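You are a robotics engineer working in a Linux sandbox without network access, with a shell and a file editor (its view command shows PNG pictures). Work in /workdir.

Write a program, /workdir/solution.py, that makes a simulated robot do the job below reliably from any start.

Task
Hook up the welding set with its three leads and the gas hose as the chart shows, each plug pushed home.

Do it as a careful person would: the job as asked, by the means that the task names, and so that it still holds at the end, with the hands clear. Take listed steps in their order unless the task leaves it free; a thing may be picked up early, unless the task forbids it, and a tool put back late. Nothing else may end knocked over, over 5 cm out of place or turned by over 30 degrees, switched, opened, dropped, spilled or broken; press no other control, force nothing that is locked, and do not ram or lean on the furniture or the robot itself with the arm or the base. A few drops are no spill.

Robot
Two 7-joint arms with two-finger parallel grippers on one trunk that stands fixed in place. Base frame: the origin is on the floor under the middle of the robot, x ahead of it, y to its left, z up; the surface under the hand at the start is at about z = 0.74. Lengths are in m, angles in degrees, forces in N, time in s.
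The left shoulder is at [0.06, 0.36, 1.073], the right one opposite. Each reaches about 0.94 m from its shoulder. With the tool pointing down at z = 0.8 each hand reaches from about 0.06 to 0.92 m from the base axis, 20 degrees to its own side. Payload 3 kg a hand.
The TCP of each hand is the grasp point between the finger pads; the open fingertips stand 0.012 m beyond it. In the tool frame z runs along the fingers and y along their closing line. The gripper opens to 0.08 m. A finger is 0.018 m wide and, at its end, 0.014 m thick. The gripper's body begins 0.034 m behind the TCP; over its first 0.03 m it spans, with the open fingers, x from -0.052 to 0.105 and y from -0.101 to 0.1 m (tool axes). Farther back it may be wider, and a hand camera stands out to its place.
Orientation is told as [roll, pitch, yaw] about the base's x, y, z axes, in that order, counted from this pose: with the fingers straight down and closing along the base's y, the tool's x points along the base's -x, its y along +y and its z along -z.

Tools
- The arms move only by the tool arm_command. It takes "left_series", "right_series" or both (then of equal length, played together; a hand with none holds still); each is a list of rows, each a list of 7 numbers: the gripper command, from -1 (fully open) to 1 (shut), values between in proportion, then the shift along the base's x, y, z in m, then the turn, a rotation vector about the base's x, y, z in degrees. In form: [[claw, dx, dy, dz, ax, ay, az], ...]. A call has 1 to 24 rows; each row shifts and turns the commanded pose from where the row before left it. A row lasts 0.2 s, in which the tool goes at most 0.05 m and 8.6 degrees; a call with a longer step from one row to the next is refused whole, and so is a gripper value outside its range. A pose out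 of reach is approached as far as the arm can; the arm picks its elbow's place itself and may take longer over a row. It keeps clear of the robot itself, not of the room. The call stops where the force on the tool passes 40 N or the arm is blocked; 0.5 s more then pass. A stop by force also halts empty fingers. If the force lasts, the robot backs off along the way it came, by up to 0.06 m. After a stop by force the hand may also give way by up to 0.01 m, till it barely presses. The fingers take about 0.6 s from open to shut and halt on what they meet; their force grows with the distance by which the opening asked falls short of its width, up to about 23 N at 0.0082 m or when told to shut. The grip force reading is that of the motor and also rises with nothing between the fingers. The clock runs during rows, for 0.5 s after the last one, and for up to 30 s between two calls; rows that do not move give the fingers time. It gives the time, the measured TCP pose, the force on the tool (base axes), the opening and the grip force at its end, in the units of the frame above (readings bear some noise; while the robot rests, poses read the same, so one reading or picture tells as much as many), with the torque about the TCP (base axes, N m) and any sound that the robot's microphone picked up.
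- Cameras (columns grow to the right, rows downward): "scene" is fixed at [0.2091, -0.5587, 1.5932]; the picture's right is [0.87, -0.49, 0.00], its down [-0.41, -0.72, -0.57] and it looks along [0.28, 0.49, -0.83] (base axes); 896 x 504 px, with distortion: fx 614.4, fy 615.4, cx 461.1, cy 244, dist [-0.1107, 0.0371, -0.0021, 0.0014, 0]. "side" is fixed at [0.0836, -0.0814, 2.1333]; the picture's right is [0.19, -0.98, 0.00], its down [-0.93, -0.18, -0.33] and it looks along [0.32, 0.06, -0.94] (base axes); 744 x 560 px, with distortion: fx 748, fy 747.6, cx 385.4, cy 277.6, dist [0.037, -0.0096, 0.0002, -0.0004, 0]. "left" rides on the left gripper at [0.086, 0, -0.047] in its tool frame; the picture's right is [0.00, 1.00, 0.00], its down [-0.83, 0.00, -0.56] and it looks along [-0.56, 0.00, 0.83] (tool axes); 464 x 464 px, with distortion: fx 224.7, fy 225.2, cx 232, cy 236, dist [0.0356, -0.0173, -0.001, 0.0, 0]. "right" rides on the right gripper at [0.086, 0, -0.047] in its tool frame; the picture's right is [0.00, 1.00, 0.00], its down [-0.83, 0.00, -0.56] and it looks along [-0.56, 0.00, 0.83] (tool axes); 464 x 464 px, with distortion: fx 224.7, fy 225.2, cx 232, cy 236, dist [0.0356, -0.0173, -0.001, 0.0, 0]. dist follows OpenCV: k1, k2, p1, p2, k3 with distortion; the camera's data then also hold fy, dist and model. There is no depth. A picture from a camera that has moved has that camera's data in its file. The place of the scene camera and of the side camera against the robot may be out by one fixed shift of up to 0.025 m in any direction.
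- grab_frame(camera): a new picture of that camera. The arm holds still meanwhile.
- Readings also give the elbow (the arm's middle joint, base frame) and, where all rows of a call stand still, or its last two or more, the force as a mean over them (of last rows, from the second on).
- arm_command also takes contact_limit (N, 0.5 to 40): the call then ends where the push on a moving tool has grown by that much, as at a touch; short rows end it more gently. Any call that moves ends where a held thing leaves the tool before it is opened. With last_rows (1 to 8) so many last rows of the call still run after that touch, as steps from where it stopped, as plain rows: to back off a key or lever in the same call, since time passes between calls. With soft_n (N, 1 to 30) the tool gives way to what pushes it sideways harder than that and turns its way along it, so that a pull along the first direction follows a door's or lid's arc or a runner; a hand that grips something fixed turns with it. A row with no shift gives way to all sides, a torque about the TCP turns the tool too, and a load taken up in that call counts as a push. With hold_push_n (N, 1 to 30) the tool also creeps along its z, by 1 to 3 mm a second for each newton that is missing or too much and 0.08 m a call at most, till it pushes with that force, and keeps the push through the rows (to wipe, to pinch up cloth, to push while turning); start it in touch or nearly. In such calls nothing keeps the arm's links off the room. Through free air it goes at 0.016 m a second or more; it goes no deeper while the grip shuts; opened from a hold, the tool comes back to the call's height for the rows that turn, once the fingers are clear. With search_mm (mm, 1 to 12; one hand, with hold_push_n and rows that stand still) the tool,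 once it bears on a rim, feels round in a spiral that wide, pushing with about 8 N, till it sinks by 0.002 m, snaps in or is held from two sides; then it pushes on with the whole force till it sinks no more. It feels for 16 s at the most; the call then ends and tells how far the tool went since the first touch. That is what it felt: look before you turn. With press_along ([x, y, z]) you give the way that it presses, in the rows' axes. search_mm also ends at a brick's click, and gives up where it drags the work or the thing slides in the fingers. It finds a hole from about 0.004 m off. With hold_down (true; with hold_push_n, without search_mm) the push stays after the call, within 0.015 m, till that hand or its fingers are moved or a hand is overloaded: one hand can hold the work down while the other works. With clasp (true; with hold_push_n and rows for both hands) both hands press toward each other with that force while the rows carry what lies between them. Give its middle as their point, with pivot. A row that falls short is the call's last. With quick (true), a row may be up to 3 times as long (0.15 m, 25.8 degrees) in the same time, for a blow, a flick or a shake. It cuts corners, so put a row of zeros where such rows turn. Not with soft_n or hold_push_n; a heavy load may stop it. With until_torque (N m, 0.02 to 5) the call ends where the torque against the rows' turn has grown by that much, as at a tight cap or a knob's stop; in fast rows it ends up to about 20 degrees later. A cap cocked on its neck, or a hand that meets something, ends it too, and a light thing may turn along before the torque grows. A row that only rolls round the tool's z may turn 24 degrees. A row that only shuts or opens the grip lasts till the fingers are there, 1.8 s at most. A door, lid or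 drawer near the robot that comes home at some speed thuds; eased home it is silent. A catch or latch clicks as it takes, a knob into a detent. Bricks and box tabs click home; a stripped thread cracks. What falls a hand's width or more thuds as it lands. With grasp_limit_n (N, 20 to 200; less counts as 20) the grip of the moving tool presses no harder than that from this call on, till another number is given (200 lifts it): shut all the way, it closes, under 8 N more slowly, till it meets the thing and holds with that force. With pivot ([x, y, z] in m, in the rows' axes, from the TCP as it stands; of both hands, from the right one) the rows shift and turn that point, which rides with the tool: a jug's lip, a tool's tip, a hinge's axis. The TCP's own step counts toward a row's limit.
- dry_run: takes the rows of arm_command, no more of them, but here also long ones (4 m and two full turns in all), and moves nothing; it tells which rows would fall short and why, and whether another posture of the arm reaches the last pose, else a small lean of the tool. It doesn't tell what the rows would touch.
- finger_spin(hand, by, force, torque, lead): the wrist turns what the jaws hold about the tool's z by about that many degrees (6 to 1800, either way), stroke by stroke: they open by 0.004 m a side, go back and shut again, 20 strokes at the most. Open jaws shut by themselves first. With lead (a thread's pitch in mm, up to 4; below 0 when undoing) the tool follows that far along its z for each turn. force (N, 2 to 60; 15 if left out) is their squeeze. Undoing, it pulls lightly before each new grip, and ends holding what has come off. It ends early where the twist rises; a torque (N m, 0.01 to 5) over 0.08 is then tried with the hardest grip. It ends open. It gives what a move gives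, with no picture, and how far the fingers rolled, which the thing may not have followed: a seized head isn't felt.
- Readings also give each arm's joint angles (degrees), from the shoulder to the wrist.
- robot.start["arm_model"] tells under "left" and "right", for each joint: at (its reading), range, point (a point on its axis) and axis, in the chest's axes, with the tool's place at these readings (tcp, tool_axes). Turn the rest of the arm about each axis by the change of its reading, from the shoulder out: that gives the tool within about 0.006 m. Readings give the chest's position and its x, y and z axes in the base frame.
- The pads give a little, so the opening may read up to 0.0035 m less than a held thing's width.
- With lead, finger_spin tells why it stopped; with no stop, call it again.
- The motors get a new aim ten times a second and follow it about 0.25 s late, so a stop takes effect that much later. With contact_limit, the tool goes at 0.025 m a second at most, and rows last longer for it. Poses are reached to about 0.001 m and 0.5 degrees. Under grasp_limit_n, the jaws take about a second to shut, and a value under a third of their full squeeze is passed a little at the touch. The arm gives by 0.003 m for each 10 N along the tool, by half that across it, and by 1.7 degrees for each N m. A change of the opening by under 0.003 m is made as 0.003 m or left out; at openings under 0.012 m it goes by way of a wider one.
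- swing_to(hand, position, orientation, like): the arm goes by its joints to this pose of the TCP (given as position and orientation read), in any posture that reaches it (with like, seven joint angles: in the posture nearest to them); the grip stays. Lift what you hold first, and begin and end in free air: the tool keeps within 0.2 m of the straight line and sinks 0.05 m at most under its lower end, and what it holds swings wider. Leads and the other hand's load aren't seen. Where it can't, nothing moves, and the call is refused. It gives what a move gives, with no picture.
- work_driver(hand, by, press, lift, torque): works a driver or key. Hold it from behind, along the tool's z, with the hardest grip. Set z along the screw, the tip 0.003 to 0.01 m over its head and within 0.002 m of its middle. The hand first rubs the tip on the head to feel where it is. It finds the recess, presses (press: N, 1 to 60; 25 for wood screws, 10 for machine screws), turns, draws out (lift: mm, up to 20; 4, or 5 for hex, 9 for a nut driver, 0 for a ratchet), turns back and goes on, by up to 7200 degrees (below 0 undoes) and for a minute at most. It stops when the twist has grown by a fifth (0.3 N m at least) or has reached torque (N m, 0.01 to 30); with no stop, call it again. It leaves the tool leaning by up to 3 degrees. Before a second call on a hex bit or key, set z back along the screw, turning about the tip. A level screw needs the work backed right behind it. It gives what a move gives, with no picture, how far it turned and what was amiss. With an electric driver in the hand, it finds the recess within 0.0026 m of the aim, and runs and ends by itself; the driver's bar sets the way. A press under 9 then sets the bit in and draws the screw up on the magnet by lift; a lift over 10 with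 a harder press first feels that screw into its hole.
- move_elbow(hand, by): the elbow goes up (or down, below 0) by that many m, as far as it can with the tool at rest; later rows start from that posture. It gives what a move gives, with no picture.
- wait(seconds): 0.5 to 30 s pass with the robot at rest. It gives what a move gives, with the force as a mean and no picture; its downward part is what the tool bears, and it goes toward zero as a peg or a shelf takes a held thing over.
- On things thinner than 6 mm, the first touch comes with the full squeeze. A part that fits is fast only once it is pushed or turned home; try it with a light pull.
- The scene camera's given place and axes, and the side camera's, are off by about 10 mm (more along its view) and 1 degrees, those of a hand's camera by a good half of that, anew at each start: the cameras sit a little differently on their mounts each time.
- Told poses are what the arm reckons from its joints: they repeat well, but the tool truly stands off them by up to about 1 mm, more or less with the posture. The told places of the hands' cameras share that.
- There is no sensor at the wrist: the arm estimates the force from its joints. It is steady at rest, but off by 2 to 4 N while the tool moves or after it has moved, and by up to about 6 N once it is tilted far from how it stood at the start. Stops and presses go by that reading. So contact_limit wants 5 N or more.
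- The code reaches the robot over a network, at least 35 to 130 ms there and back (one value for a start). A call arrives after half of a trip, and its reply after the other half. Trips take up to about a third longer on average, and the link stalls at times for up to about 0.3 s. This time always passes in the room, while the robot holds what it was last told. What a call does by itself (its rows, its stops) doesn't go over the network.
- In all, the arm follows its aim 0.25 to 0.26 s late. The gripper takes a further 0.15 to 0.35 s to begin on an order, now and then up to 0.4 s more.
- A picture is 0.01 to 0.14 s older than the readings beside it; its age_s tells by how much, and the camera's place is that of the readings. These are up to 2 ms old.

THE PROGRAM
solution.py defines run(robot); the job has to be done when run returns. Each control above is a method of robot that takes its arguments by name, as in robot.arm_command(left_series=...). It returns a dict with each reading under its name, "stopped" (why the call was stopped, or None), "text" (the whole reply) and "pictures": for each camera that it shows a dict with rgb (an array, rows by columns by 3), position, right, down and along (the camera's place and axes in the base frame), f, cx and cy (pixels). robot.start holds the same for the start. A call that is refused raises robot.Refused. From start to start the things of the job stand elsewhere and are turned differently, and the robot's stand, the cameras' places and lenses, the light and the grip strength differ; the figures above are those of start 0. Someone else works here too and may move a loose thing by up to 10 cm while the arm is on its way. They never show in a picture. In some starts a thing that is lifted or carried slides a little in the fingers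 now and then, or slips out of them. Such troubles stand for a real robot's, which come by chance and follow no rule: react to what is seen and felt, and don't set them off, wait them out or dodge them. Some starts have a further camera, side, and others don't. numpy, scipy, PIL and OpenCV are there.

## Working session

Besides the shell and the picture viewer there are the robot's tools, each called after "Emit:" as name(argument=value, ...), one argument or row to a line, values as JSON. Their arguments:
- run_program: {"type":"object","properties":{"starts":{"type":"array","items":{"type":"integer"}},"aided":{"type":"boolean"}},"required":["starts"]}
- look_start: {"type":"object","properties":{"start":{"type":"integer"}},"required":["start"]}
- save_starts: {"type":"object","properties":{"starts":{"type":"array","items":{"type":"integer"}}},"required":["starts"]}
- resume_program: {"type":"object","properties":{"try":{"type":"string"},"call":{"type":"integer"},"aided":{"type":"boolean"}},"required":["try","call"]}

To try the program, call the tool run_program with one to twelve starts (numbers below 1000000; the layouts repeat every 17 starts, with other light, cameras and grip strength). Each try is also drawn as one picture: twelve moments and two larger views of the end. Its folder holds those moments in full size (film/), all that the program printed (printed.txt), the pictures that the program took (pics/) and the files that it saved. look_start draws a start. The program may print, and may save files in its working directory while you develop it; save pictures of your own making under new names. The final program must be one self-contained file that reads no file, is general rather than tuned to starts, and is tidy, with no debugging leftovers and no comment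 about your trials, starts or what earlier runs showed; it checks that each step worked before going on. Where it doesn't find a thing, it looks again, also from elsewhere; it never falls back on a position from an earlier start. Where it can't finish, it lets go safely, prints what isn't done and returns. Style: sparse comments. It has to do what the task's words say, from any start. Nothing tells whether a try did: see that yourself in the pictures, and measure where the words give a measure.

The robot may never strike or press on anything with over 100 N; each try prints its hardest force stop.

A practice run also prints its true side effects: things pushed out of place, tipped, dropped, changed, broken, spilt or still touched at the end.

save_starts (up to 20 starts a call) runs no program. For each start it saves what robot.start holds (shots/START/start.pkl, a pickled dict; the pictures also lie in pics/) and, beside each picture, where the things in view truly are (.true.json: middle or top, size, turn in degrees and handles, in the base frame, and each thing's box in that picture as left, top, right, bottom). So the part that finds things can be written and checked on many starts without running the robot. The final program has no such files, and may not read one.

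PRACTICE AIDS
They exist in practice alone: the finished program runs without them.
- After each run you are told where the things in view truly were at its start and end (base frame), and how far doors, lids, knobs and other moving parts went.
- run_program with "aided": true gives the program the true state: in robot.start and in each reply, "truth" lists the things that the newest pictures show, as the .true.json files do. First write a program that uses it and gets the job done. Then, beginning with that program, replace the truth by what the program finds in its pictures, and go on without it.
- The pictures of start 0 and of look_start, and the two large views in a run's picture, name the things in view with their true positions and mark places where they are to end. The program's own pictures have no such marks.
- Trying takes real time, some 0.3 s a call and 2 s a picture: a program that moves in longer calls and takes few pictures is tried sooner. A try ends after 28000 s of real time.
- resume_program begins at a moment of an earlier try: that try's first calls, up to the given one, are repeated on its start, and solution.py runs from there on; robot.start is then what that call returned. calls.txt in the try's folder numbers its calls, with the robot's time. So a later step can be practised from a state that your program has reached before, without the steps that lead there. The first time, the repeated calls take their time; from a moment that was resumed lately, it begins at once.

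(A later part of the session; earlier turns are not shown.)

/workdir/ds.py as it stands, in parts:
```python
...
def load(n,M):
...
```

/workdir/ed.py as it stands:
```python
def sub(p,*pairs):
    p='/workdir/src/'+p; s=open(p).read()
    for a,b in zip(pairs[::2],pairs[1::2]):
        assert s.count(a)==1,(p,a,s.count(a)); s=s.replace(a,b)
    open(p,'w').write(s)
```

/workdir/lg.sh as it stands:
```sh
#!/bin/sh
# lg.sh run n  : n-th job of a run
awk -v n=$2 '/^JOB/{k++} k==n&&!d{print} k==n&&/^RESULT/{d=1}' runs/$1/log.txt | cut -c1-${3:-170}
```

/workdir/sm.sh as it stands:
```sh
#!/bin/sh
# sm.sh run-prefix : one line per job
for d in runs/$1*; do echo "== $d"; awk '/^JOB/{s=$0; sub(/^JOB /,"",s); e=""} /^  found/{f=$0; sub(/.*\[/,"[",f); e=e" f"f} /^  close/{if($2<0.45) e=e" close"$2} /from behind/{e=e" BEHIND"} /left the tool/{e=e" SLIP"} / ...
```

```bash
cd /workdir; ./sm.sh 021
```

```text
== runs/021_start3
+ right red [0.5628 0.0295 0.7507] y7 q0.84->5 cost -0.60 tilt 28 f[-4.4 -1.3 2. ]
+ left red [0.5395 0.0773 0.7507] y44 q0.93->2 cost -0.60 tilt 28 f[ 0.6 -0.1 -1.9]
+ right blue [ 0.5523 -0.2705 0.7492] y-20 q0.85->7 cost -0.16 tilt 28 f[-4.5 -1.5 -0.5]
+ right blue [ 0.61 -0.1707 0.7492] y6 q0.91->6 cost -0.50 tilt 28 f[-3.9 -1.2 1.6]
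- right TUG yellow [ 0.5169 -0.0185 0.7502] y36 q0.82->3 cost 1.48 tilt 0 at [ 0.434 -0.077 0.754] by [-0.028 -0.048 0.003] to yellow [ 0.5075 -0.1154 0.7502] y6 p0.0 q0.00
+ left black [0.5919 0.236 0.7507] y6 q0.90->1 cost -0.21 tilt 28 f[-3.5 -0.7 0.8]
+ right yellow [ 0.5124 -0.1002 0.7502] y15 q0.86->3 cost 1.61 tilt 28 f[-0.9 0.5 2.5] BEHIND
+ left black [0.5779 0.3452 0.7507] y26 q0.93->0 cost -0.60 tilt 28 f[-1.8 1.9 1.7]
- right yellow [ 0.5708 -0.1537 0.7818] y14 p-1.6 q0.91->4 cost 2.78 tilt 23 twist -10
- right TUG yellow [ 0.5688 -0.152 0.7841] y16 p-0.1 q0.87->4 cost 2.54 tilt 20 at [ 0.509 -0.172 0.788] by [-0.027 0.048 0.003] to yellow [ 0.5413 -0.1043 0.7841] y16 p-0.1 q
- right yellow [ 0.5657 -0.1517 0.7954] y20 p13.2 q0.90->4 cost 0.76 tilt 28 twist -10 f[-10.6 -0.4 -5.8]
+ left yellow [ 0.5862 -0.1012 0.8049] y14 p7.3 q0.83->4 cost 0.33 tilt 28 f[-3.2 -3. 1.9]
END [0, 1, 2, 3, 4, 5, 6, 7]
== runs/021_start4
+ right red [0.5564 0.0831 0.7503] y3 q0.94->5 cost -0.60 tilt 28 f[-4. 1.2 -0.7]
- left black [0.5099 0.2641 0.7503] y-22 q0.94->0 cost -0.08 tilt 28 SHORT SHORT SHORT
+ left black [0.449 0.1326 0.7503] y-38 q0.93->1 cost 0.03 tilt 28 f[-4.2 1.9 0.7]
+ left black [0.5208 0.2813 0.7503] y25 q0.94->0 cost -0.05 tilt 23 f[-4.8 2.5 -1.3] BEHIND
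- left TUG red [0.4907 0.0726 0.7503] y53 p-7.0 q0.94->2 cost 0.71 tilt 0 at [ 0.424 -0.003 0.766] by [-0.042 0.074 0.003] to red [0.477 0.103 0.7503] y23 p-7.0 q0.00 touch
- left red [0.4366 0.0475 0.7503] y53 p-9.9 q0.91->2 cost -0.35 tilt 28 twist -10 f[-14.8 5.6 -0.7]
- right TUG red [0.5127 0.0076 0.7503] y22 p-6.5 q0.92->2 cost 0.95 tilt 0 at [ 0.417 -0.022 0.768] by [0. 0.085 0.003] to red [0.5172 0.0581 0.7503] y2 p-6.5 q0.00
+ left blue [ 0.4054 -0.2225 0.7488] y-3 q0.80->6 cost 1.24 tilt 23 f[-3.3 -1.4 0.7] BEHIND SLIP
- right blue [ 0.4616 -0.4068 0.7488] y-48 p-12.8 q0.70->7 cost -0.60 tilt 28 SLIP
- right blue [ 0.4693 -0.4066 0.7488] y-46 p-11.2 q0.71->7 cost -0.05 tilt 23 SLIP
- right blue [ 0.4706 -0.4077 0.7488] y-46 p-9.7 q0.72->7 cost 0.50 tilt 18 f[-11.2 -1.9 -0.6] touch
+ right blue [ 0.5234 -0.371 0.7488] y-23 q0.78->7 cost 1.08 tilt 12 f[-1. -1.7 1.4]
- left TUG red [ 0.49 -0.0113 0.7503] y19 q0.88->2 cost 1.82 tilt 0 at [ 0.412 -0.034 0.762] by [0. 0.085 0.003] to red [0.4929 0.0457 0.7503] y-1 p0.0 q0.00
- right TUG red [ 0.4945 -0.0229 0.7503] y13 q0.85->2 cost 2.43 tilt 0 at [ 0.369 -0.056 0.765] by [0.042 0.074 0.003] to red [0.537 0.0507 0.7503] y13 p0.0 q0.00
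- left TUG red [ 0.4936 -0.0267 0.7503] y13 q0.91->2 cost 2.90 tilt 0 at [ 0.368 -0.059 0.765] by [0.043 0.074 0.003] to red [0.5361 0.0469 0.7503] y13 p0.0 q0.00
- right TUG red [ 0.4994 -0.0359 0.7503] y8 q0.88->2 cost 3.20 tilt 0 at [ 0.371 -0.057 0.766] by [0.043 0.074 0.003] to red [0.5419 0.0377 0.7503] y8 p0.0 q0.00
- left TUG red [ 0.5101 -0.0463 0.7503] y1 q0.84->2 cost 4.35 tilt 20 at [ 0.378 -0.055 0.766] by [0.048 0.027 0.003] to red [ 0.5577 -0.0188 0.7503] y1 p0.0 q0.00
- right TUG red [ 0.549 -0.0683 0.7503] y-15 q0.93->2 cost 4.68 tilt 20 at [ 0.434 -0.031 0.764] by [0. 0.085 0.003] to red [0.5548 0.0584 0.7503] y5 p0.0 q0.00
- left TUG red [ 0.5426 -0.1019 0.7503] y-27 q0.86->2 cost 5.31 tilt 20 at [ 0.437 -0.042 0.762] by [0. 0.085 0.003] to red [0.5581 0.0441 0.7503] y3 p0.0 q0.00
- right TUG red [ 0.5483 -0.1243 0.7503] y-37 q0.83->2 cost 6.43 tilt 20 at [ 0.401 -0.06 0.76 ] by [0. 0.055 0.003] to red [0.5609 0.0129 0.7503] y-7 p0.0 q0.00
- left TUG red [ 0.5398 -0.0964 0.7503] y-22 q0.94->2 cost 6.39 tilt 20 at [ 0.428 -0.046 0.762] by [0. 0.085 0.003] to red [0.5502 0.0299 0.7503] y-2 p0.0 q0.00
- right TUG red [ 0.5406 -0.1439 0.7503] y-48 q0.76->2 cost 6.72 tilt 20 at [ 0.463 -0.05 0.762] by [-0.042 0.074 0.003] to red [ 0.5347 -0.0188 0.7503] y-18 p0.0 q0.00
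- left TUG red [ 0.5272 -0.1636 0.7503] y-60 q0.75->2 cost 7.15 tilt 20 at [ 0.472 -0.054 0.763] by [-0.042 0.074 0.003] to red [ 0.5321 -0.0478 0.7503] y-30 p0.0 q0.00
- left TUG red [ 0.5176 -0.1704 0.7503] y-67 q0.74->2 cost 7.75 tilt 0 at [ 0.462 -0.049 0.763] by [-0.042 0.074 0.003] to red [ 0.5281 -0.0528 0.7503] y-37 p0.0 q0.00
- right TUG yellow [ 0.4794 -0.1581 0.7539] y-59 p4.6 q0.57->4 cost 7.57 tilt 0 at [ 0.384 -0.034 0.754] by [0.026 0.015 0.003] to yellow [ 0.5548 -0.0789 0.7539] y-29 p4.6 q0
- right TUG yellow [ 0.4697 -0.1621 0.7498] y-79 q0.77->3 cost 3.92 tilt 0 at [ 0.393 -0.014 0.754] by [-0.042 0.074 0.003] to yellow [ 0.491 -0.0304 0.7498] y-49 p0.0 q0.00
+ right red [ 0.4884 -0.1692 0.7503] y-71 q0.82->2 cost 3.87 tilt 28 twist 10 f[-8.3 -2.4 -4.2]
+ right yellow [ 0.414 -0.1377 0.7498] y-51 q0.83->4 cost 0.38 tilt 28 twist -10 f[-0.3 1. 1.7]
+ right yellow [ 0.5435 -0.0331 0.7498] y-6 q0.80->3 cost -0.04 tilt 28 f[-3.3 1.8 0.1]
END [0, 1, 2, 3, 4, 5, 6, 7]
== runs/021_start5
+ left red [0.5573 0.2456 0.7505] y13 q0.97->2 cost -0.25 tilt 28 f[-1.9 0.7 0. ]
+ left black [0.5715 0.3191 0.7505] y18 q0.93->1 cost -0.16 tilt 28 f[-4.2 0.7 -0.4] BEHIND
+ left black [0.5725 0.4597 0.7505] y44 q0.93->0 cost -0.45 tilt 28 f[-2.8 1.2 -0.2]
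+ right blue [ 0.5446 -0.2059 0.749 ] y-6 q0.87->7 cost -0.10 tilt 28 f[-6.3 0.4 3.7]
+ right blue [ 0.598 -0.0496 0.749 ] y32 q0.93->6 cost -0.60 tilt 28 f[-4. -0.2 2.1]
- left TUG red [0.6243 0.0976 0.7505] y-18 q0.85->5 cost 0.82 tilt 0 at [0.465 0.189 0.761] by [ 0. -0.085 0.003] to red [0.6243 0.0126 0.7505] y-18 p0.0 q0.00 touch
- right TUG red [0.603 0.074 0.7505] y-30 q0.89->5 cost 1.78 tilt 0 at [0.46 0.194 0.754] by [ 0. -0.055 0.003] to red [0.644 0.1067 0.7505] y-0 p0.0 q0.00 touch
- left red [0.5951 0.0666 0.7505] y-37 q0.93->5 cost 1.90 tilt 28 f[-7.8 -1.1 -0.4] BEHIND SLIP
+ right SEAT 5 tilt 28 cost -1.00 touch
+ left yellow [0.6038 0.0271 0.75 ] y-41 q0.77->3 cost 0.19 tilt 23 f[-4.2 1. 0.6] BEHIND
- left TUG yellow [ 0.5573 -0.017 0.7647] y-46 p-8.4 q0.93->4 cost 2.44 tilt 20 at [0.468 0.129 0.781] by [0. 0.03 0.003] to yellow [0.6185 0.0772 0.7647] y-16 p-8.4 q0.00
- left TUG yellow [ 0.5545 -0.0181 0.75 ] y-46 q0.86->4 cost 1.18 tilt 0 at [0.463 0.089 0.754] by [0.015 0.026 0.003] to yellow [0.6107 0.0677 0.75 ] y-16 p0.0 q0.00
+ left yellow [0.603 0.0406 0.75 ] y-27 q0.79->4 cost -0.17 tilt 23 f[-3.2 1. 1.5]
END [0, 1, 2, 3, 4, 5, 6, 7]
== runs/021_start8
- right red [0.6094 0.0179 0.7546] y12 p6.6 q0.91->5 cost -0.43 tilt 23 f[-13.3 9.8 5.6]
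+ left black [0.4987 0.0923 0.7507] y-23 q0.82->1 cost 0.08 tilt 28 f[-5. 1.7 -1.8] BEHIND
+ left black [0.6613 0.2675 0.7507] y-6 q0.79->0 cost -0.58 tilt 28 f[-4.3 3. -1. ] BEHIND
+ right blue [ 0.5467 -0.2787 0.7492] y19 q0.93->7 cost 0.35 tilt 28 f[-2.7 -2.2 0.2]
+ right blue [ 0.5243 -0.1686 0.7492] y45 q0.88->6 cost -0.14 tilt 28 f[-8.8 -0.6 1.6]
+ right yellow [ 0.5729 -0.0491 0.7502] y15 q0.83->3 cost 2.72 tilt 28 f[-2.7 0.6 -0.8]
+ right red [ 0.6276 -0.0819 0.7507] y2 q0.94->5 cost 0.03 tilt 28 f[-3.1 0.7 0.6]
- left TUG red [0.5869 0.0784 0.7507] y48 q0.93->2 cost 0.81 tilt 0 at [0.528 0.022 0.754] by [ 0.026 -0.015 0.003] to red [0.633 0.0265 0.7507] y18 p0.0 q0.00
- left red [0.6293 0.0341 0.7507] y27 q0.95->2 cost 0.44 tilt 28 rise 0.034 f[-12. 5.7 -0.8]
- left TUG red [0.624 0.1004 0.7507] y36 q0.93->2 cost 1.82 tilt 20 at [0.504 0.026 0.77 ] by [0. 0.085 0.003] to red [0.6452 0.1152 0.7507] y6 p0.0 q0.00 touch SLIP
- right TUG red [0.6188 0.083 0.7507] y31 q0.91->2 cost 2.59 tilt 20 at [0.49 0.019 0.764] by [0. 0.055 0.003] to red [0.6188 0.138 0.7507] y31 p0.0 q0.00
- left red [0.6056 0.0982 0.7507] y40 q0.91->2 cost 2.31 tilt 23 touch
- right TUG yellow [ 0.6188 -0.1409 0.7502] y-34 q0.79->4 cost 3.01 tilt 20 at [ 0.535 -0.079 0.757] by [-0.027 0.048 0.003] to yellow [ 0.611 -0.0432 0.7502] y-4 p0.0 q0.00
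+ right yellow [ 0.6337 -0.0822 0.7502] y-19 q0.75->4 cost 2.03 tilt 28 f[-2.7 0.7 0.7]
- right red [0.6023 0.0904 0.759 ] y47 p4.1 q0.93->2 cost 3.99 tilt 28 twist -10
- right TUG red [0.6046 0.0903 0.7575] y46 p2.3 q0.91->2 cost 2.66 tilt 0 at [0.544 0.038 0.756] by [0. 0.085 0.003] to red [0.6227 0.1378 0.7575] y16 p2.3 q0.00 touch
- left TUG red [0.6589 0.0154 0.7555] y-4 p8.4 q0.92->2 cost 6.75 tilt 0 at [0.494 0.005 0.763] by [-0.042 0.074 0.003] to red [0.6164 0.089 0.7555] y-4 p8.4 q0.00 touch STOP4
- left TUG red [ 0.6485 -0.0501 0.7507] y-30 q0.88->2 cost 5.64 tilt 20 at [ 0.578 -0.004 0.757] by [-0.048 -0.028 0.003] to red [ 0.6009 -0.0776 0.7507] y-30 p0.0 q0.00 touch
- right TUG red [ 0.649 -0.0689 0.7507] y-27 q0.82->2 cost 4.66 tilt 0 at [ 0.491 -0.016 0.772] by [-0.042 0.074 0.003] to red [0.612 0.0907 0.7507] y3 p0.0 q0.00 touch
- right red [ 0.6596 -0.0107 0.7507] y-11 q0.91->2 cost 3.22 tilt 23 rise 0.034 f[-14. 4.4 -3.2]
- left red [0.6415 0.1069 0.7507] y28 q0.92->2 cost 2.66 tilt 23 touch
- left red [0.6496 0.088 0.7507] y21 q0.92->2 cost 6.53 tilt 28 twist -10 touch touch heard: pop
- right TUG red [0.6359 0.0904 0.7507] y23 q0.75->2 cost 5.02 tilt 20 at [0.577 0.066 0.757] by [-0.027 0.048 0.003] to red [0.6133 0.1163 0.7507] y3 p0.0 q0.00
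- left TUG red [0.6346 0.0965 0.7507] y23 q0.75->2 cost 5.45 tilt 20 at [0.558 0.063 0.757] by [-0.042 0.074 0.003] to red [0.5991 0.1418 0.7507] y3 p0.0 q0.00
- right TUG red [ 0.6546 -0.0232 0.7507] y-39 q0.70->2 cost 5.94 tilt 20 at [0.588 0.028 0.757] by [-0.042 0.074 0.003] to red [0.6287 0.0907 0.7507] y-9 p0.0 q0.00
- left TUG red [0.6532 0.0144 0.7507] y-21 q0.77->2 cost 6.32 tilt 0 at [0.577 0.044 0.755] by [-0.042 0.074 0.003] to red [0.6162 0.116 0.7507] y-1 p0.0 q0.00
- left TUG yellow [ 0.6727 -0.0114 0.7502] y-23 p-13.4 q0.61->3 cost 3.86 tilt 20 at [0.598 0.018 0.768] by [-0.074 0.042 0.003] to yellow [0.6046 0.0583 0.7502] y-3 p-13.4 q0
- left TUG yellow [0.6433 0.0394 0.7502] y-4 p-15.7 q0.70->3 cost 3.49 tilt 0 at [0.567 0.043 0.772] by [-0.027 0.048 0.003] to yellow [0.6158 0.0871 0.7502] y-4 p-15.7 q0.00
- right TUG yellow [0.6552 0.023 0.7502] y-14 p-15.9 q0.69->3 cost 3.98 tilt 0 at [0.578 0.039 0.771] by [-0.027 0.048 0.003] to yellow [0.6277 0.0706 0.7502] y-14 p-15.9 q0.0
- right TUG yellow [0.6579 0.0195 0.7502] y-16 p-15.7 q0.68->3 cost 4.50 tilt 20 at [0.58 0.039 0.77 ] by [-0.048 0.028 0.003] to yellow [0.6122 0.075 0.7502] y4 p-15.7 q0.00
+ left yellow [0.6412 0.0444 0.7502] y-2 p-16.5 q0.72->3 cost 3.33 tilt 28 f[-2.9 -0.2 1.1]
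- right red [ 0.6512 -0.0214 0.7507] y-36 q0.91->2 cost 4.74 tilt 23 twist 10 rise 0.034
- right red [ 0.6523 -0.0219 0.7507] y-36 q0.91->2 cost 4.78 tilt 28 twist 10 rise 0.034 f[-13.7 2.1 -6.3]
- left red [0.658 0.0832 0.7507] y10 q0.89->2 cost 5.90 tilt 28 touch touch touch touch heard: pop
- right TUG red [0.6537 0.0524 0.7507] y0 q0.76->2 cost 6.89 tilt 0 at [0.571 0.052 0.755] by [-0.042 0.074 0.003] to red [0.6112 0.126 0.7507] y0 p0.0 q0.00
- left TUG red [ 0.6559 -0.0225 0.7554] y-35 p8.3 q0.69->2 cost 10.03 tilt 0 at [0.587 0.02 0.755] by [-0.042 0.074 0.003] to red [0.6255 0.0914 0.7554] y-5 p8.3 q0.00
END [0, 1, 4, 5, 6, 7]
```

```bash
cd /workdir
cat > hs.py <<'E'
import cv2,numpy as np,sys
run=sys.argv[1]; L=[]
for k in map(int,sys.argv[2:]):
    im=cv2.imread('runs/%s/hull%02d.png'%(run,k))[:250,60:700].copy(); cv2.putText(im,str(k),(5,240),0,.8,(0,0,0),2); cv2.rectangle(im,(0,0),(639,249),(128,128,128),1)
    L.append(cv2.resize(im,None,fx=.8,fy=.8,interpolation=cv2.INTER_AREA))
while len(L)%3: L.append(np.zeros_like(L[0]))
cv2.imwrite('v/a.png',np.vstack([np.hstack(L[i:i+3]) for i in range(0,len(L),3)]))
E
python3 hs.py 021_start8 0 1 2 3 4 5 6 7 8 9 10 11; cp v/a.png v/b.png; python3 hs.py 021_start4 0 1 3 4 5 6 7 12 13 14 16 18 20 24 27
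```

```text
(no output)
```

View /workdir/v/b.png

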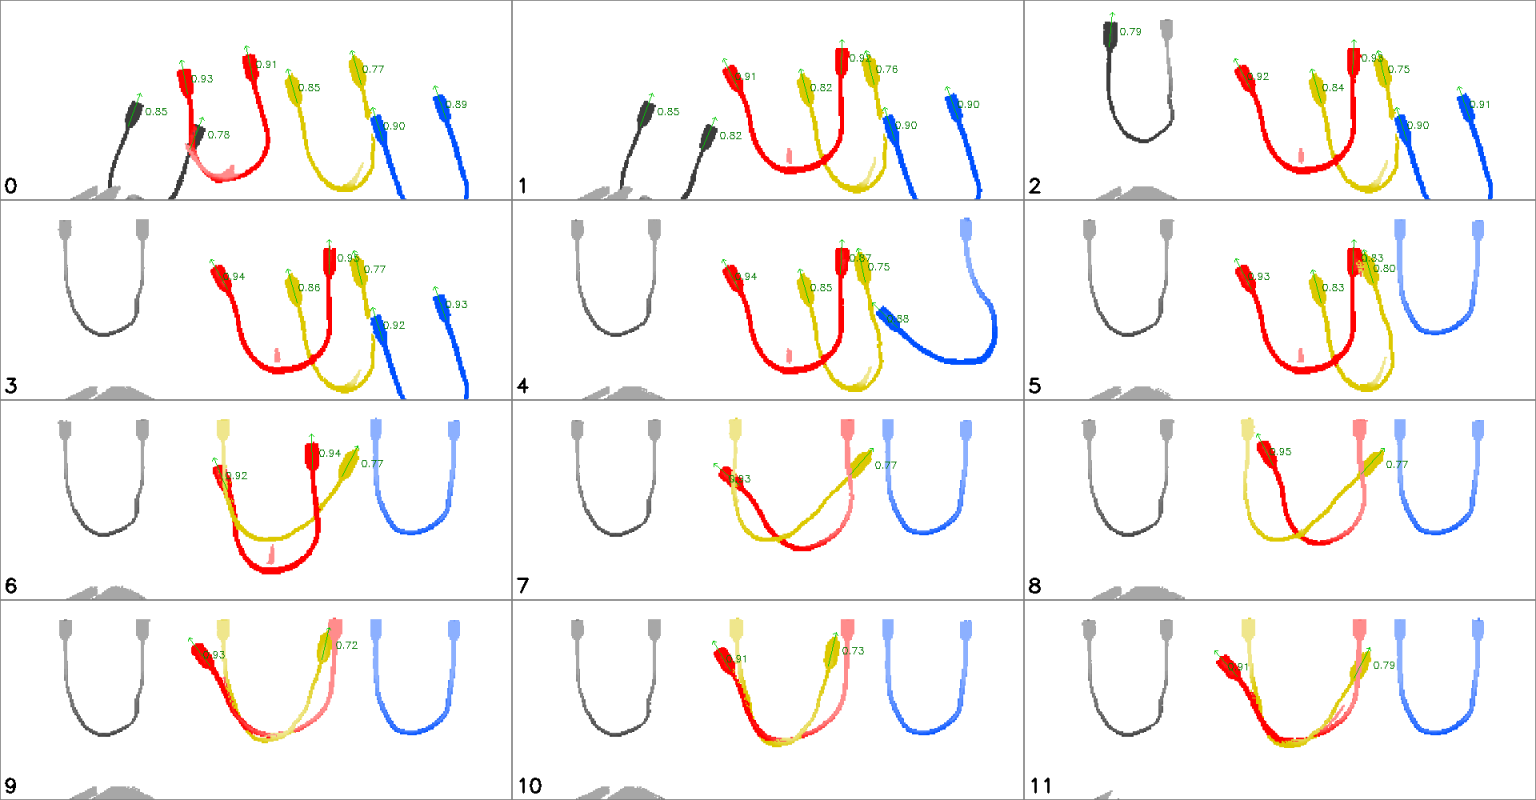

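View /workdir/v/a.png

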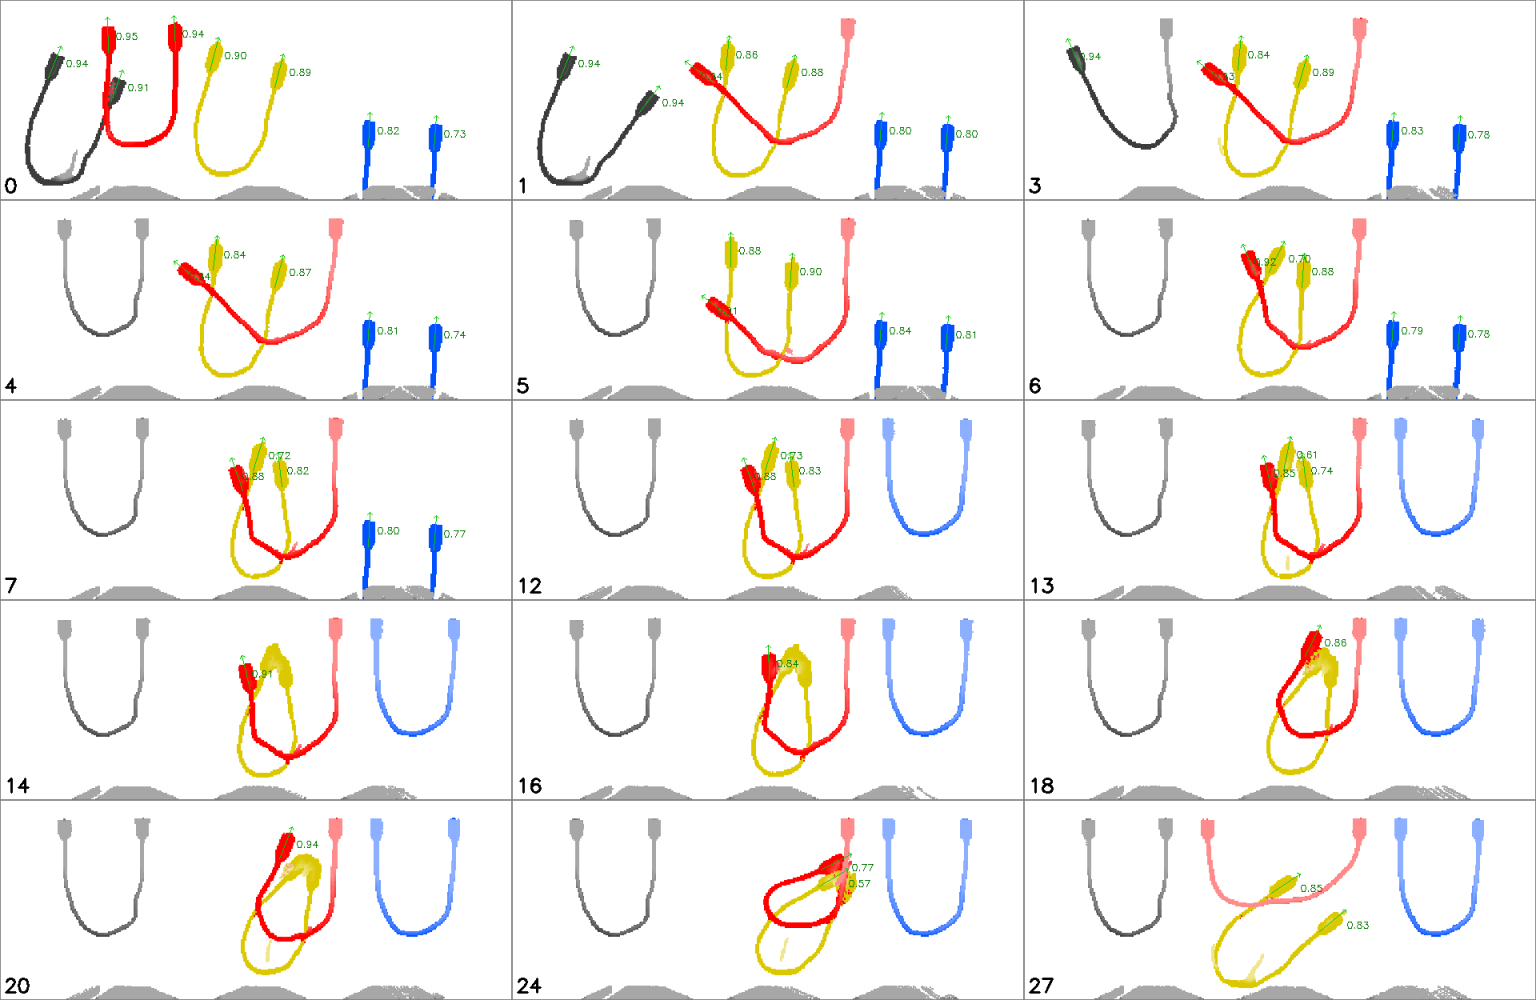

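```bash
cd /workdir; ./lg.sh 021_start8 1 190 | head -9; ./lg.sh 020_start2 1 190 | head -9;  ./lg.sh 021_start4 6 190 | head -9; ./lg.sh 020_start11 2 190 | head -9; grep -h 'JOB' runs/020_start2/log.txt | head -1; python3 -c "
import json,glob
f=sorted(glob.glob('shots/2/pics/*side*.true.json')+glob.glob('shots/2/pics/*scene*.true.json'))[0]
print([t for t in json.load(open(f)) if 'red plug' in str(t)] if isinstance(json.load(open(f)),list) else str(json.load(open(f)))[:600])"
```

```text
JOB right red [0.6094 0.0179 0.7546] y12 p6.6 q0.91->5 cost -0.43 tilt 23 twist 0 w 0.040 rise 0.003
     t85.8 r [0.5434 0.0024 0.8143] [0.0, -29.5, 12.3] F [-0.1, 0.4, 0.9] o 0.0401 0.1  
  close 0.69
     t88.5 r [0.5623 0.0076 0.7788] [0.0, -29.5, 12.4] F [0.3, 0.6, 0.8] o 0.0401 0.1  
     t90.3 r [0.5756 0.0105 0.7583] [0.0, -29.5, 12.4] F [-0.1, -0.5, 1.3] o 0.0401 0.0  
     t92.2 r [0.5756 0.0105 0.7583] [0.0, -29.5, 12.9] F [0.5, -0.2, 1.0] o 0.0197 42.0  
     t100.7 r [ 0.6197 -0.1201  0.7982] [-0.1, -23.2, -0.1] F [-0.6, -1.0, 0.9] o 0.0197 41.8  
     t101.9 r [ 0.6241 -0.12    0.7986] [-0.1, -23.2, -0.2] F [-1.8, -0.1, -0.7] o 0.0197 42.0  
     t115.6 r [ 0.6278 -0.1098  0.8038] [-0.4, -22.5, 0.3] F [-9.7, 0.1, -2.1] o 0.0192 42.7  ['the right tool went since the first touch: [0.0005, 0.0095, 0.0056]']
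JOB right red [0.5401 0.0357 0.75  ] y-3 p0.0 q0.96->5 cost -0.40 tilt 23 twist 0 w 0.040 rise 0.003
     t76.9 r [0.4803 0.0389 0.8163] [0.2, -22.9, -3.0] F [-1.7, -0.4, -2.3] o 0.0399 0.0  
  close 0.58
     t79.4 r [0.4959 0.038  0.7806] [-0.4, -23.1, -2.8] F [-1.6, -0.1, -1.2] o 0.0399 0.1  
     t81.4 r [0.5046 0.038  0.7574] [0.2, -22.8, -3.0] F [-0.7, -0.8, -1.0] o 0.0399 0.0  
     t83.2 r [0.5048 0.037  0.7572] [0.2, -22.8, -3.0] F [-1.4, 0.0, -1.4] o 0.0195 36.0  
     t94.5 r [ 0.5178 -0.17    0.7966] [0.0, -23.1, 0.0] F [-2.6, -1.0, -2.2] o 0.0195 36.1  
     t95.7 r [ 0.522  -0.1705  0.7973] [0.0, -23.1, 0.0] F [-2.7, -0.5, -3.0] o 0.0195 36.4  
     t112.8 r [ 0.5259 -0.1657  0.7993] [0.0, -22.7, 0.2] F [-7.9, -2.1, -5.8] o 0.0195 35.8  ['the right tool went since the first touch: [0.0007, 0.0046, 0.0025]']
JOB left red [0.4366 0.0475 0.7503] y53 p-9.9 q0.91->2 cost -0.35 tilt 28 twist -10 w 0.046 rise 0.003
     t402.0 l [0.4016 0.0076 0.8248] [0.3, -18.1, 42.7] F [0.1, -2.2, 0.8] o 0.046 0.0  
  close 0.72
     t404.5 l [0.4114 0.016  0.7872] [-0.2, -17.9, 42.9] F [0.2, -2.4, 1.2] o 0.046 0.1  
     t406.5 l [0.4168 0.0202 0.7636] [-0.2, -17.9, 42.9] F [-0.3, -1.1, 1.0] o 0.046 0.0  
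     t408.4 l [0.417  0.0204 0.7635] [0.1, -18.0, 42.9] F [0.1, -1.2, 1.2] o 0.0195 34.0  
     t415.4 l [0.5183 0.0702 0.7972] [0.1, -28.1, 0.0] F [1.2, -2.5, -1.4] o 0.0195 33.8  
     t416.5 l [0.5227 0.0699 0.7982] [0.1, -28.1, 0.0] F [0.8, -3.2, -0.8] o 0.0195 34.3  
     t433.7 l [0.5249 0.0754 0.7969] [-0.7, -27.7, -0.1] F [-5.3, -3.3, -4.1] o 0.0195 33.9  ['the left tool went since the first touch: [0.0011, 0.0058, -0.0009]']
JOB left red [0.441  0.0343 0.7508] y44 p0.0 q0.92->2 cost -0.60 tilt 28 twist 0 w 0.040 rise 0.003
     t144.7 l [ 0.3942 -0.0118  0.8149] [-0.1, -28.0, 44.3] F [-0.6, 1.2, 2.4] o 0.04 0.0  
  close 0.76
     t147.1 l [0.4075 0.0019 0.7801] [-0.2, -28.0, 44.3] F [0.8, 1.4, 3.6] o 0.04 0.1  
     t149.2 l [0.4165 0.0097 0.7579] [-0.2, -28.0, 44.3] F [0.6, -0.8, 2.8] o 0.04 0.1  
     t151.0 l [0.4165 0.0097 0.758 ] [-0.2, -27.9, 44.3] F [0.6, -0.7, 3.1] o 0.0198 33.1  
     t157.0 l [0.468  0.0706 0.7985] [0.2, -28.1, 0.1] F [0.1, -0.2, 2.2] o 0.0192 33.0  
     t158.1 l [0.4714 0.0703 0.7982] [0.2, -28.0, 0.0] F [-4.2, -1.9, 1.4] o 0.0192 33.0  
     t175.1 l [0.4776 0.0653 0.7988] [-1.8, -28.0, 0.7] F [-8.2, 1.5, 1.1] o 0.0192 33.0  ['the left tool went since the first touch: [0.0063, -0.0048, 0.0007]']
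JOB right red [0.5401 0.0357 0.75  ] y-3 p0.0 q0.96->5 cost -0.40 tilt 23 twist 0 w 0.040 rise 0.003
{'time_s': 0.0, 'things': [{'name': 'black lead', 'centre': [0.306, 0.087, 0.746], 'corners': [[0.25, 0.115, 0.744], [0.258, 0.042, 0.744], [0.393, 0.041, 0.75], [0.386, 0.145, 0.75]], 'top_z': 0.751, 'box': [488, 396, 636, 468]}, {'name': 'black plug', 'centre': [0.413, 0.147, 0.75], 'size': [0.02, 0.02, 0.056], 'yaw': -86.0, 'tilt': 90, 'foot_top_z': [0.74, 0.76], 'box': [439, 433, 489, 455]}, {'name': 'black plug', 'centre': [0.42, 0.043, 0.75], 'size': [0.02, 0.02, 0.056], 'yaw': -86.0, 'tilt': 90, 'foot_top_z': [0.74, 0.76], 'box': [465, 388, 510, 409]}, {'name': 'red lead', 'centre': [0.
```

```bash
cd /workdir && wc -l src/*.py && cat build.sh
```

```text
   94 src/a_base.py
   27 src/b2_chart.py
  109 src/b_sockets.py
  164 src/c_leads.py
   39 src/d_kin.py
  105 src/e_arms.py
  285 src/f2_jobs.py
  121 src/f_plan.py
  129 src/g_job.py
   13 src/x_1.py
   12 src/x_2.py
   22 src/x_exp.py
   36 src/x_survey.py
   49 src/z_dev.py
 1205 total
#!/bin/sh
cd /workdir
P="src/a_base.py src/b_sockets.py src/b2_chart.py src/c_leads.py src/e_arms.py src/f_plan.py src/f2_jobs.py src/g_job.py"
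cat $P src/z_dev.py > dev.py
if [ "$1" = final ]; then cat $P | grep -v '#dev$' > solution.py; else cat dev.py $1 > solution.py; fi
python3 -m py_compile solution.py && wc -l solution.py
```

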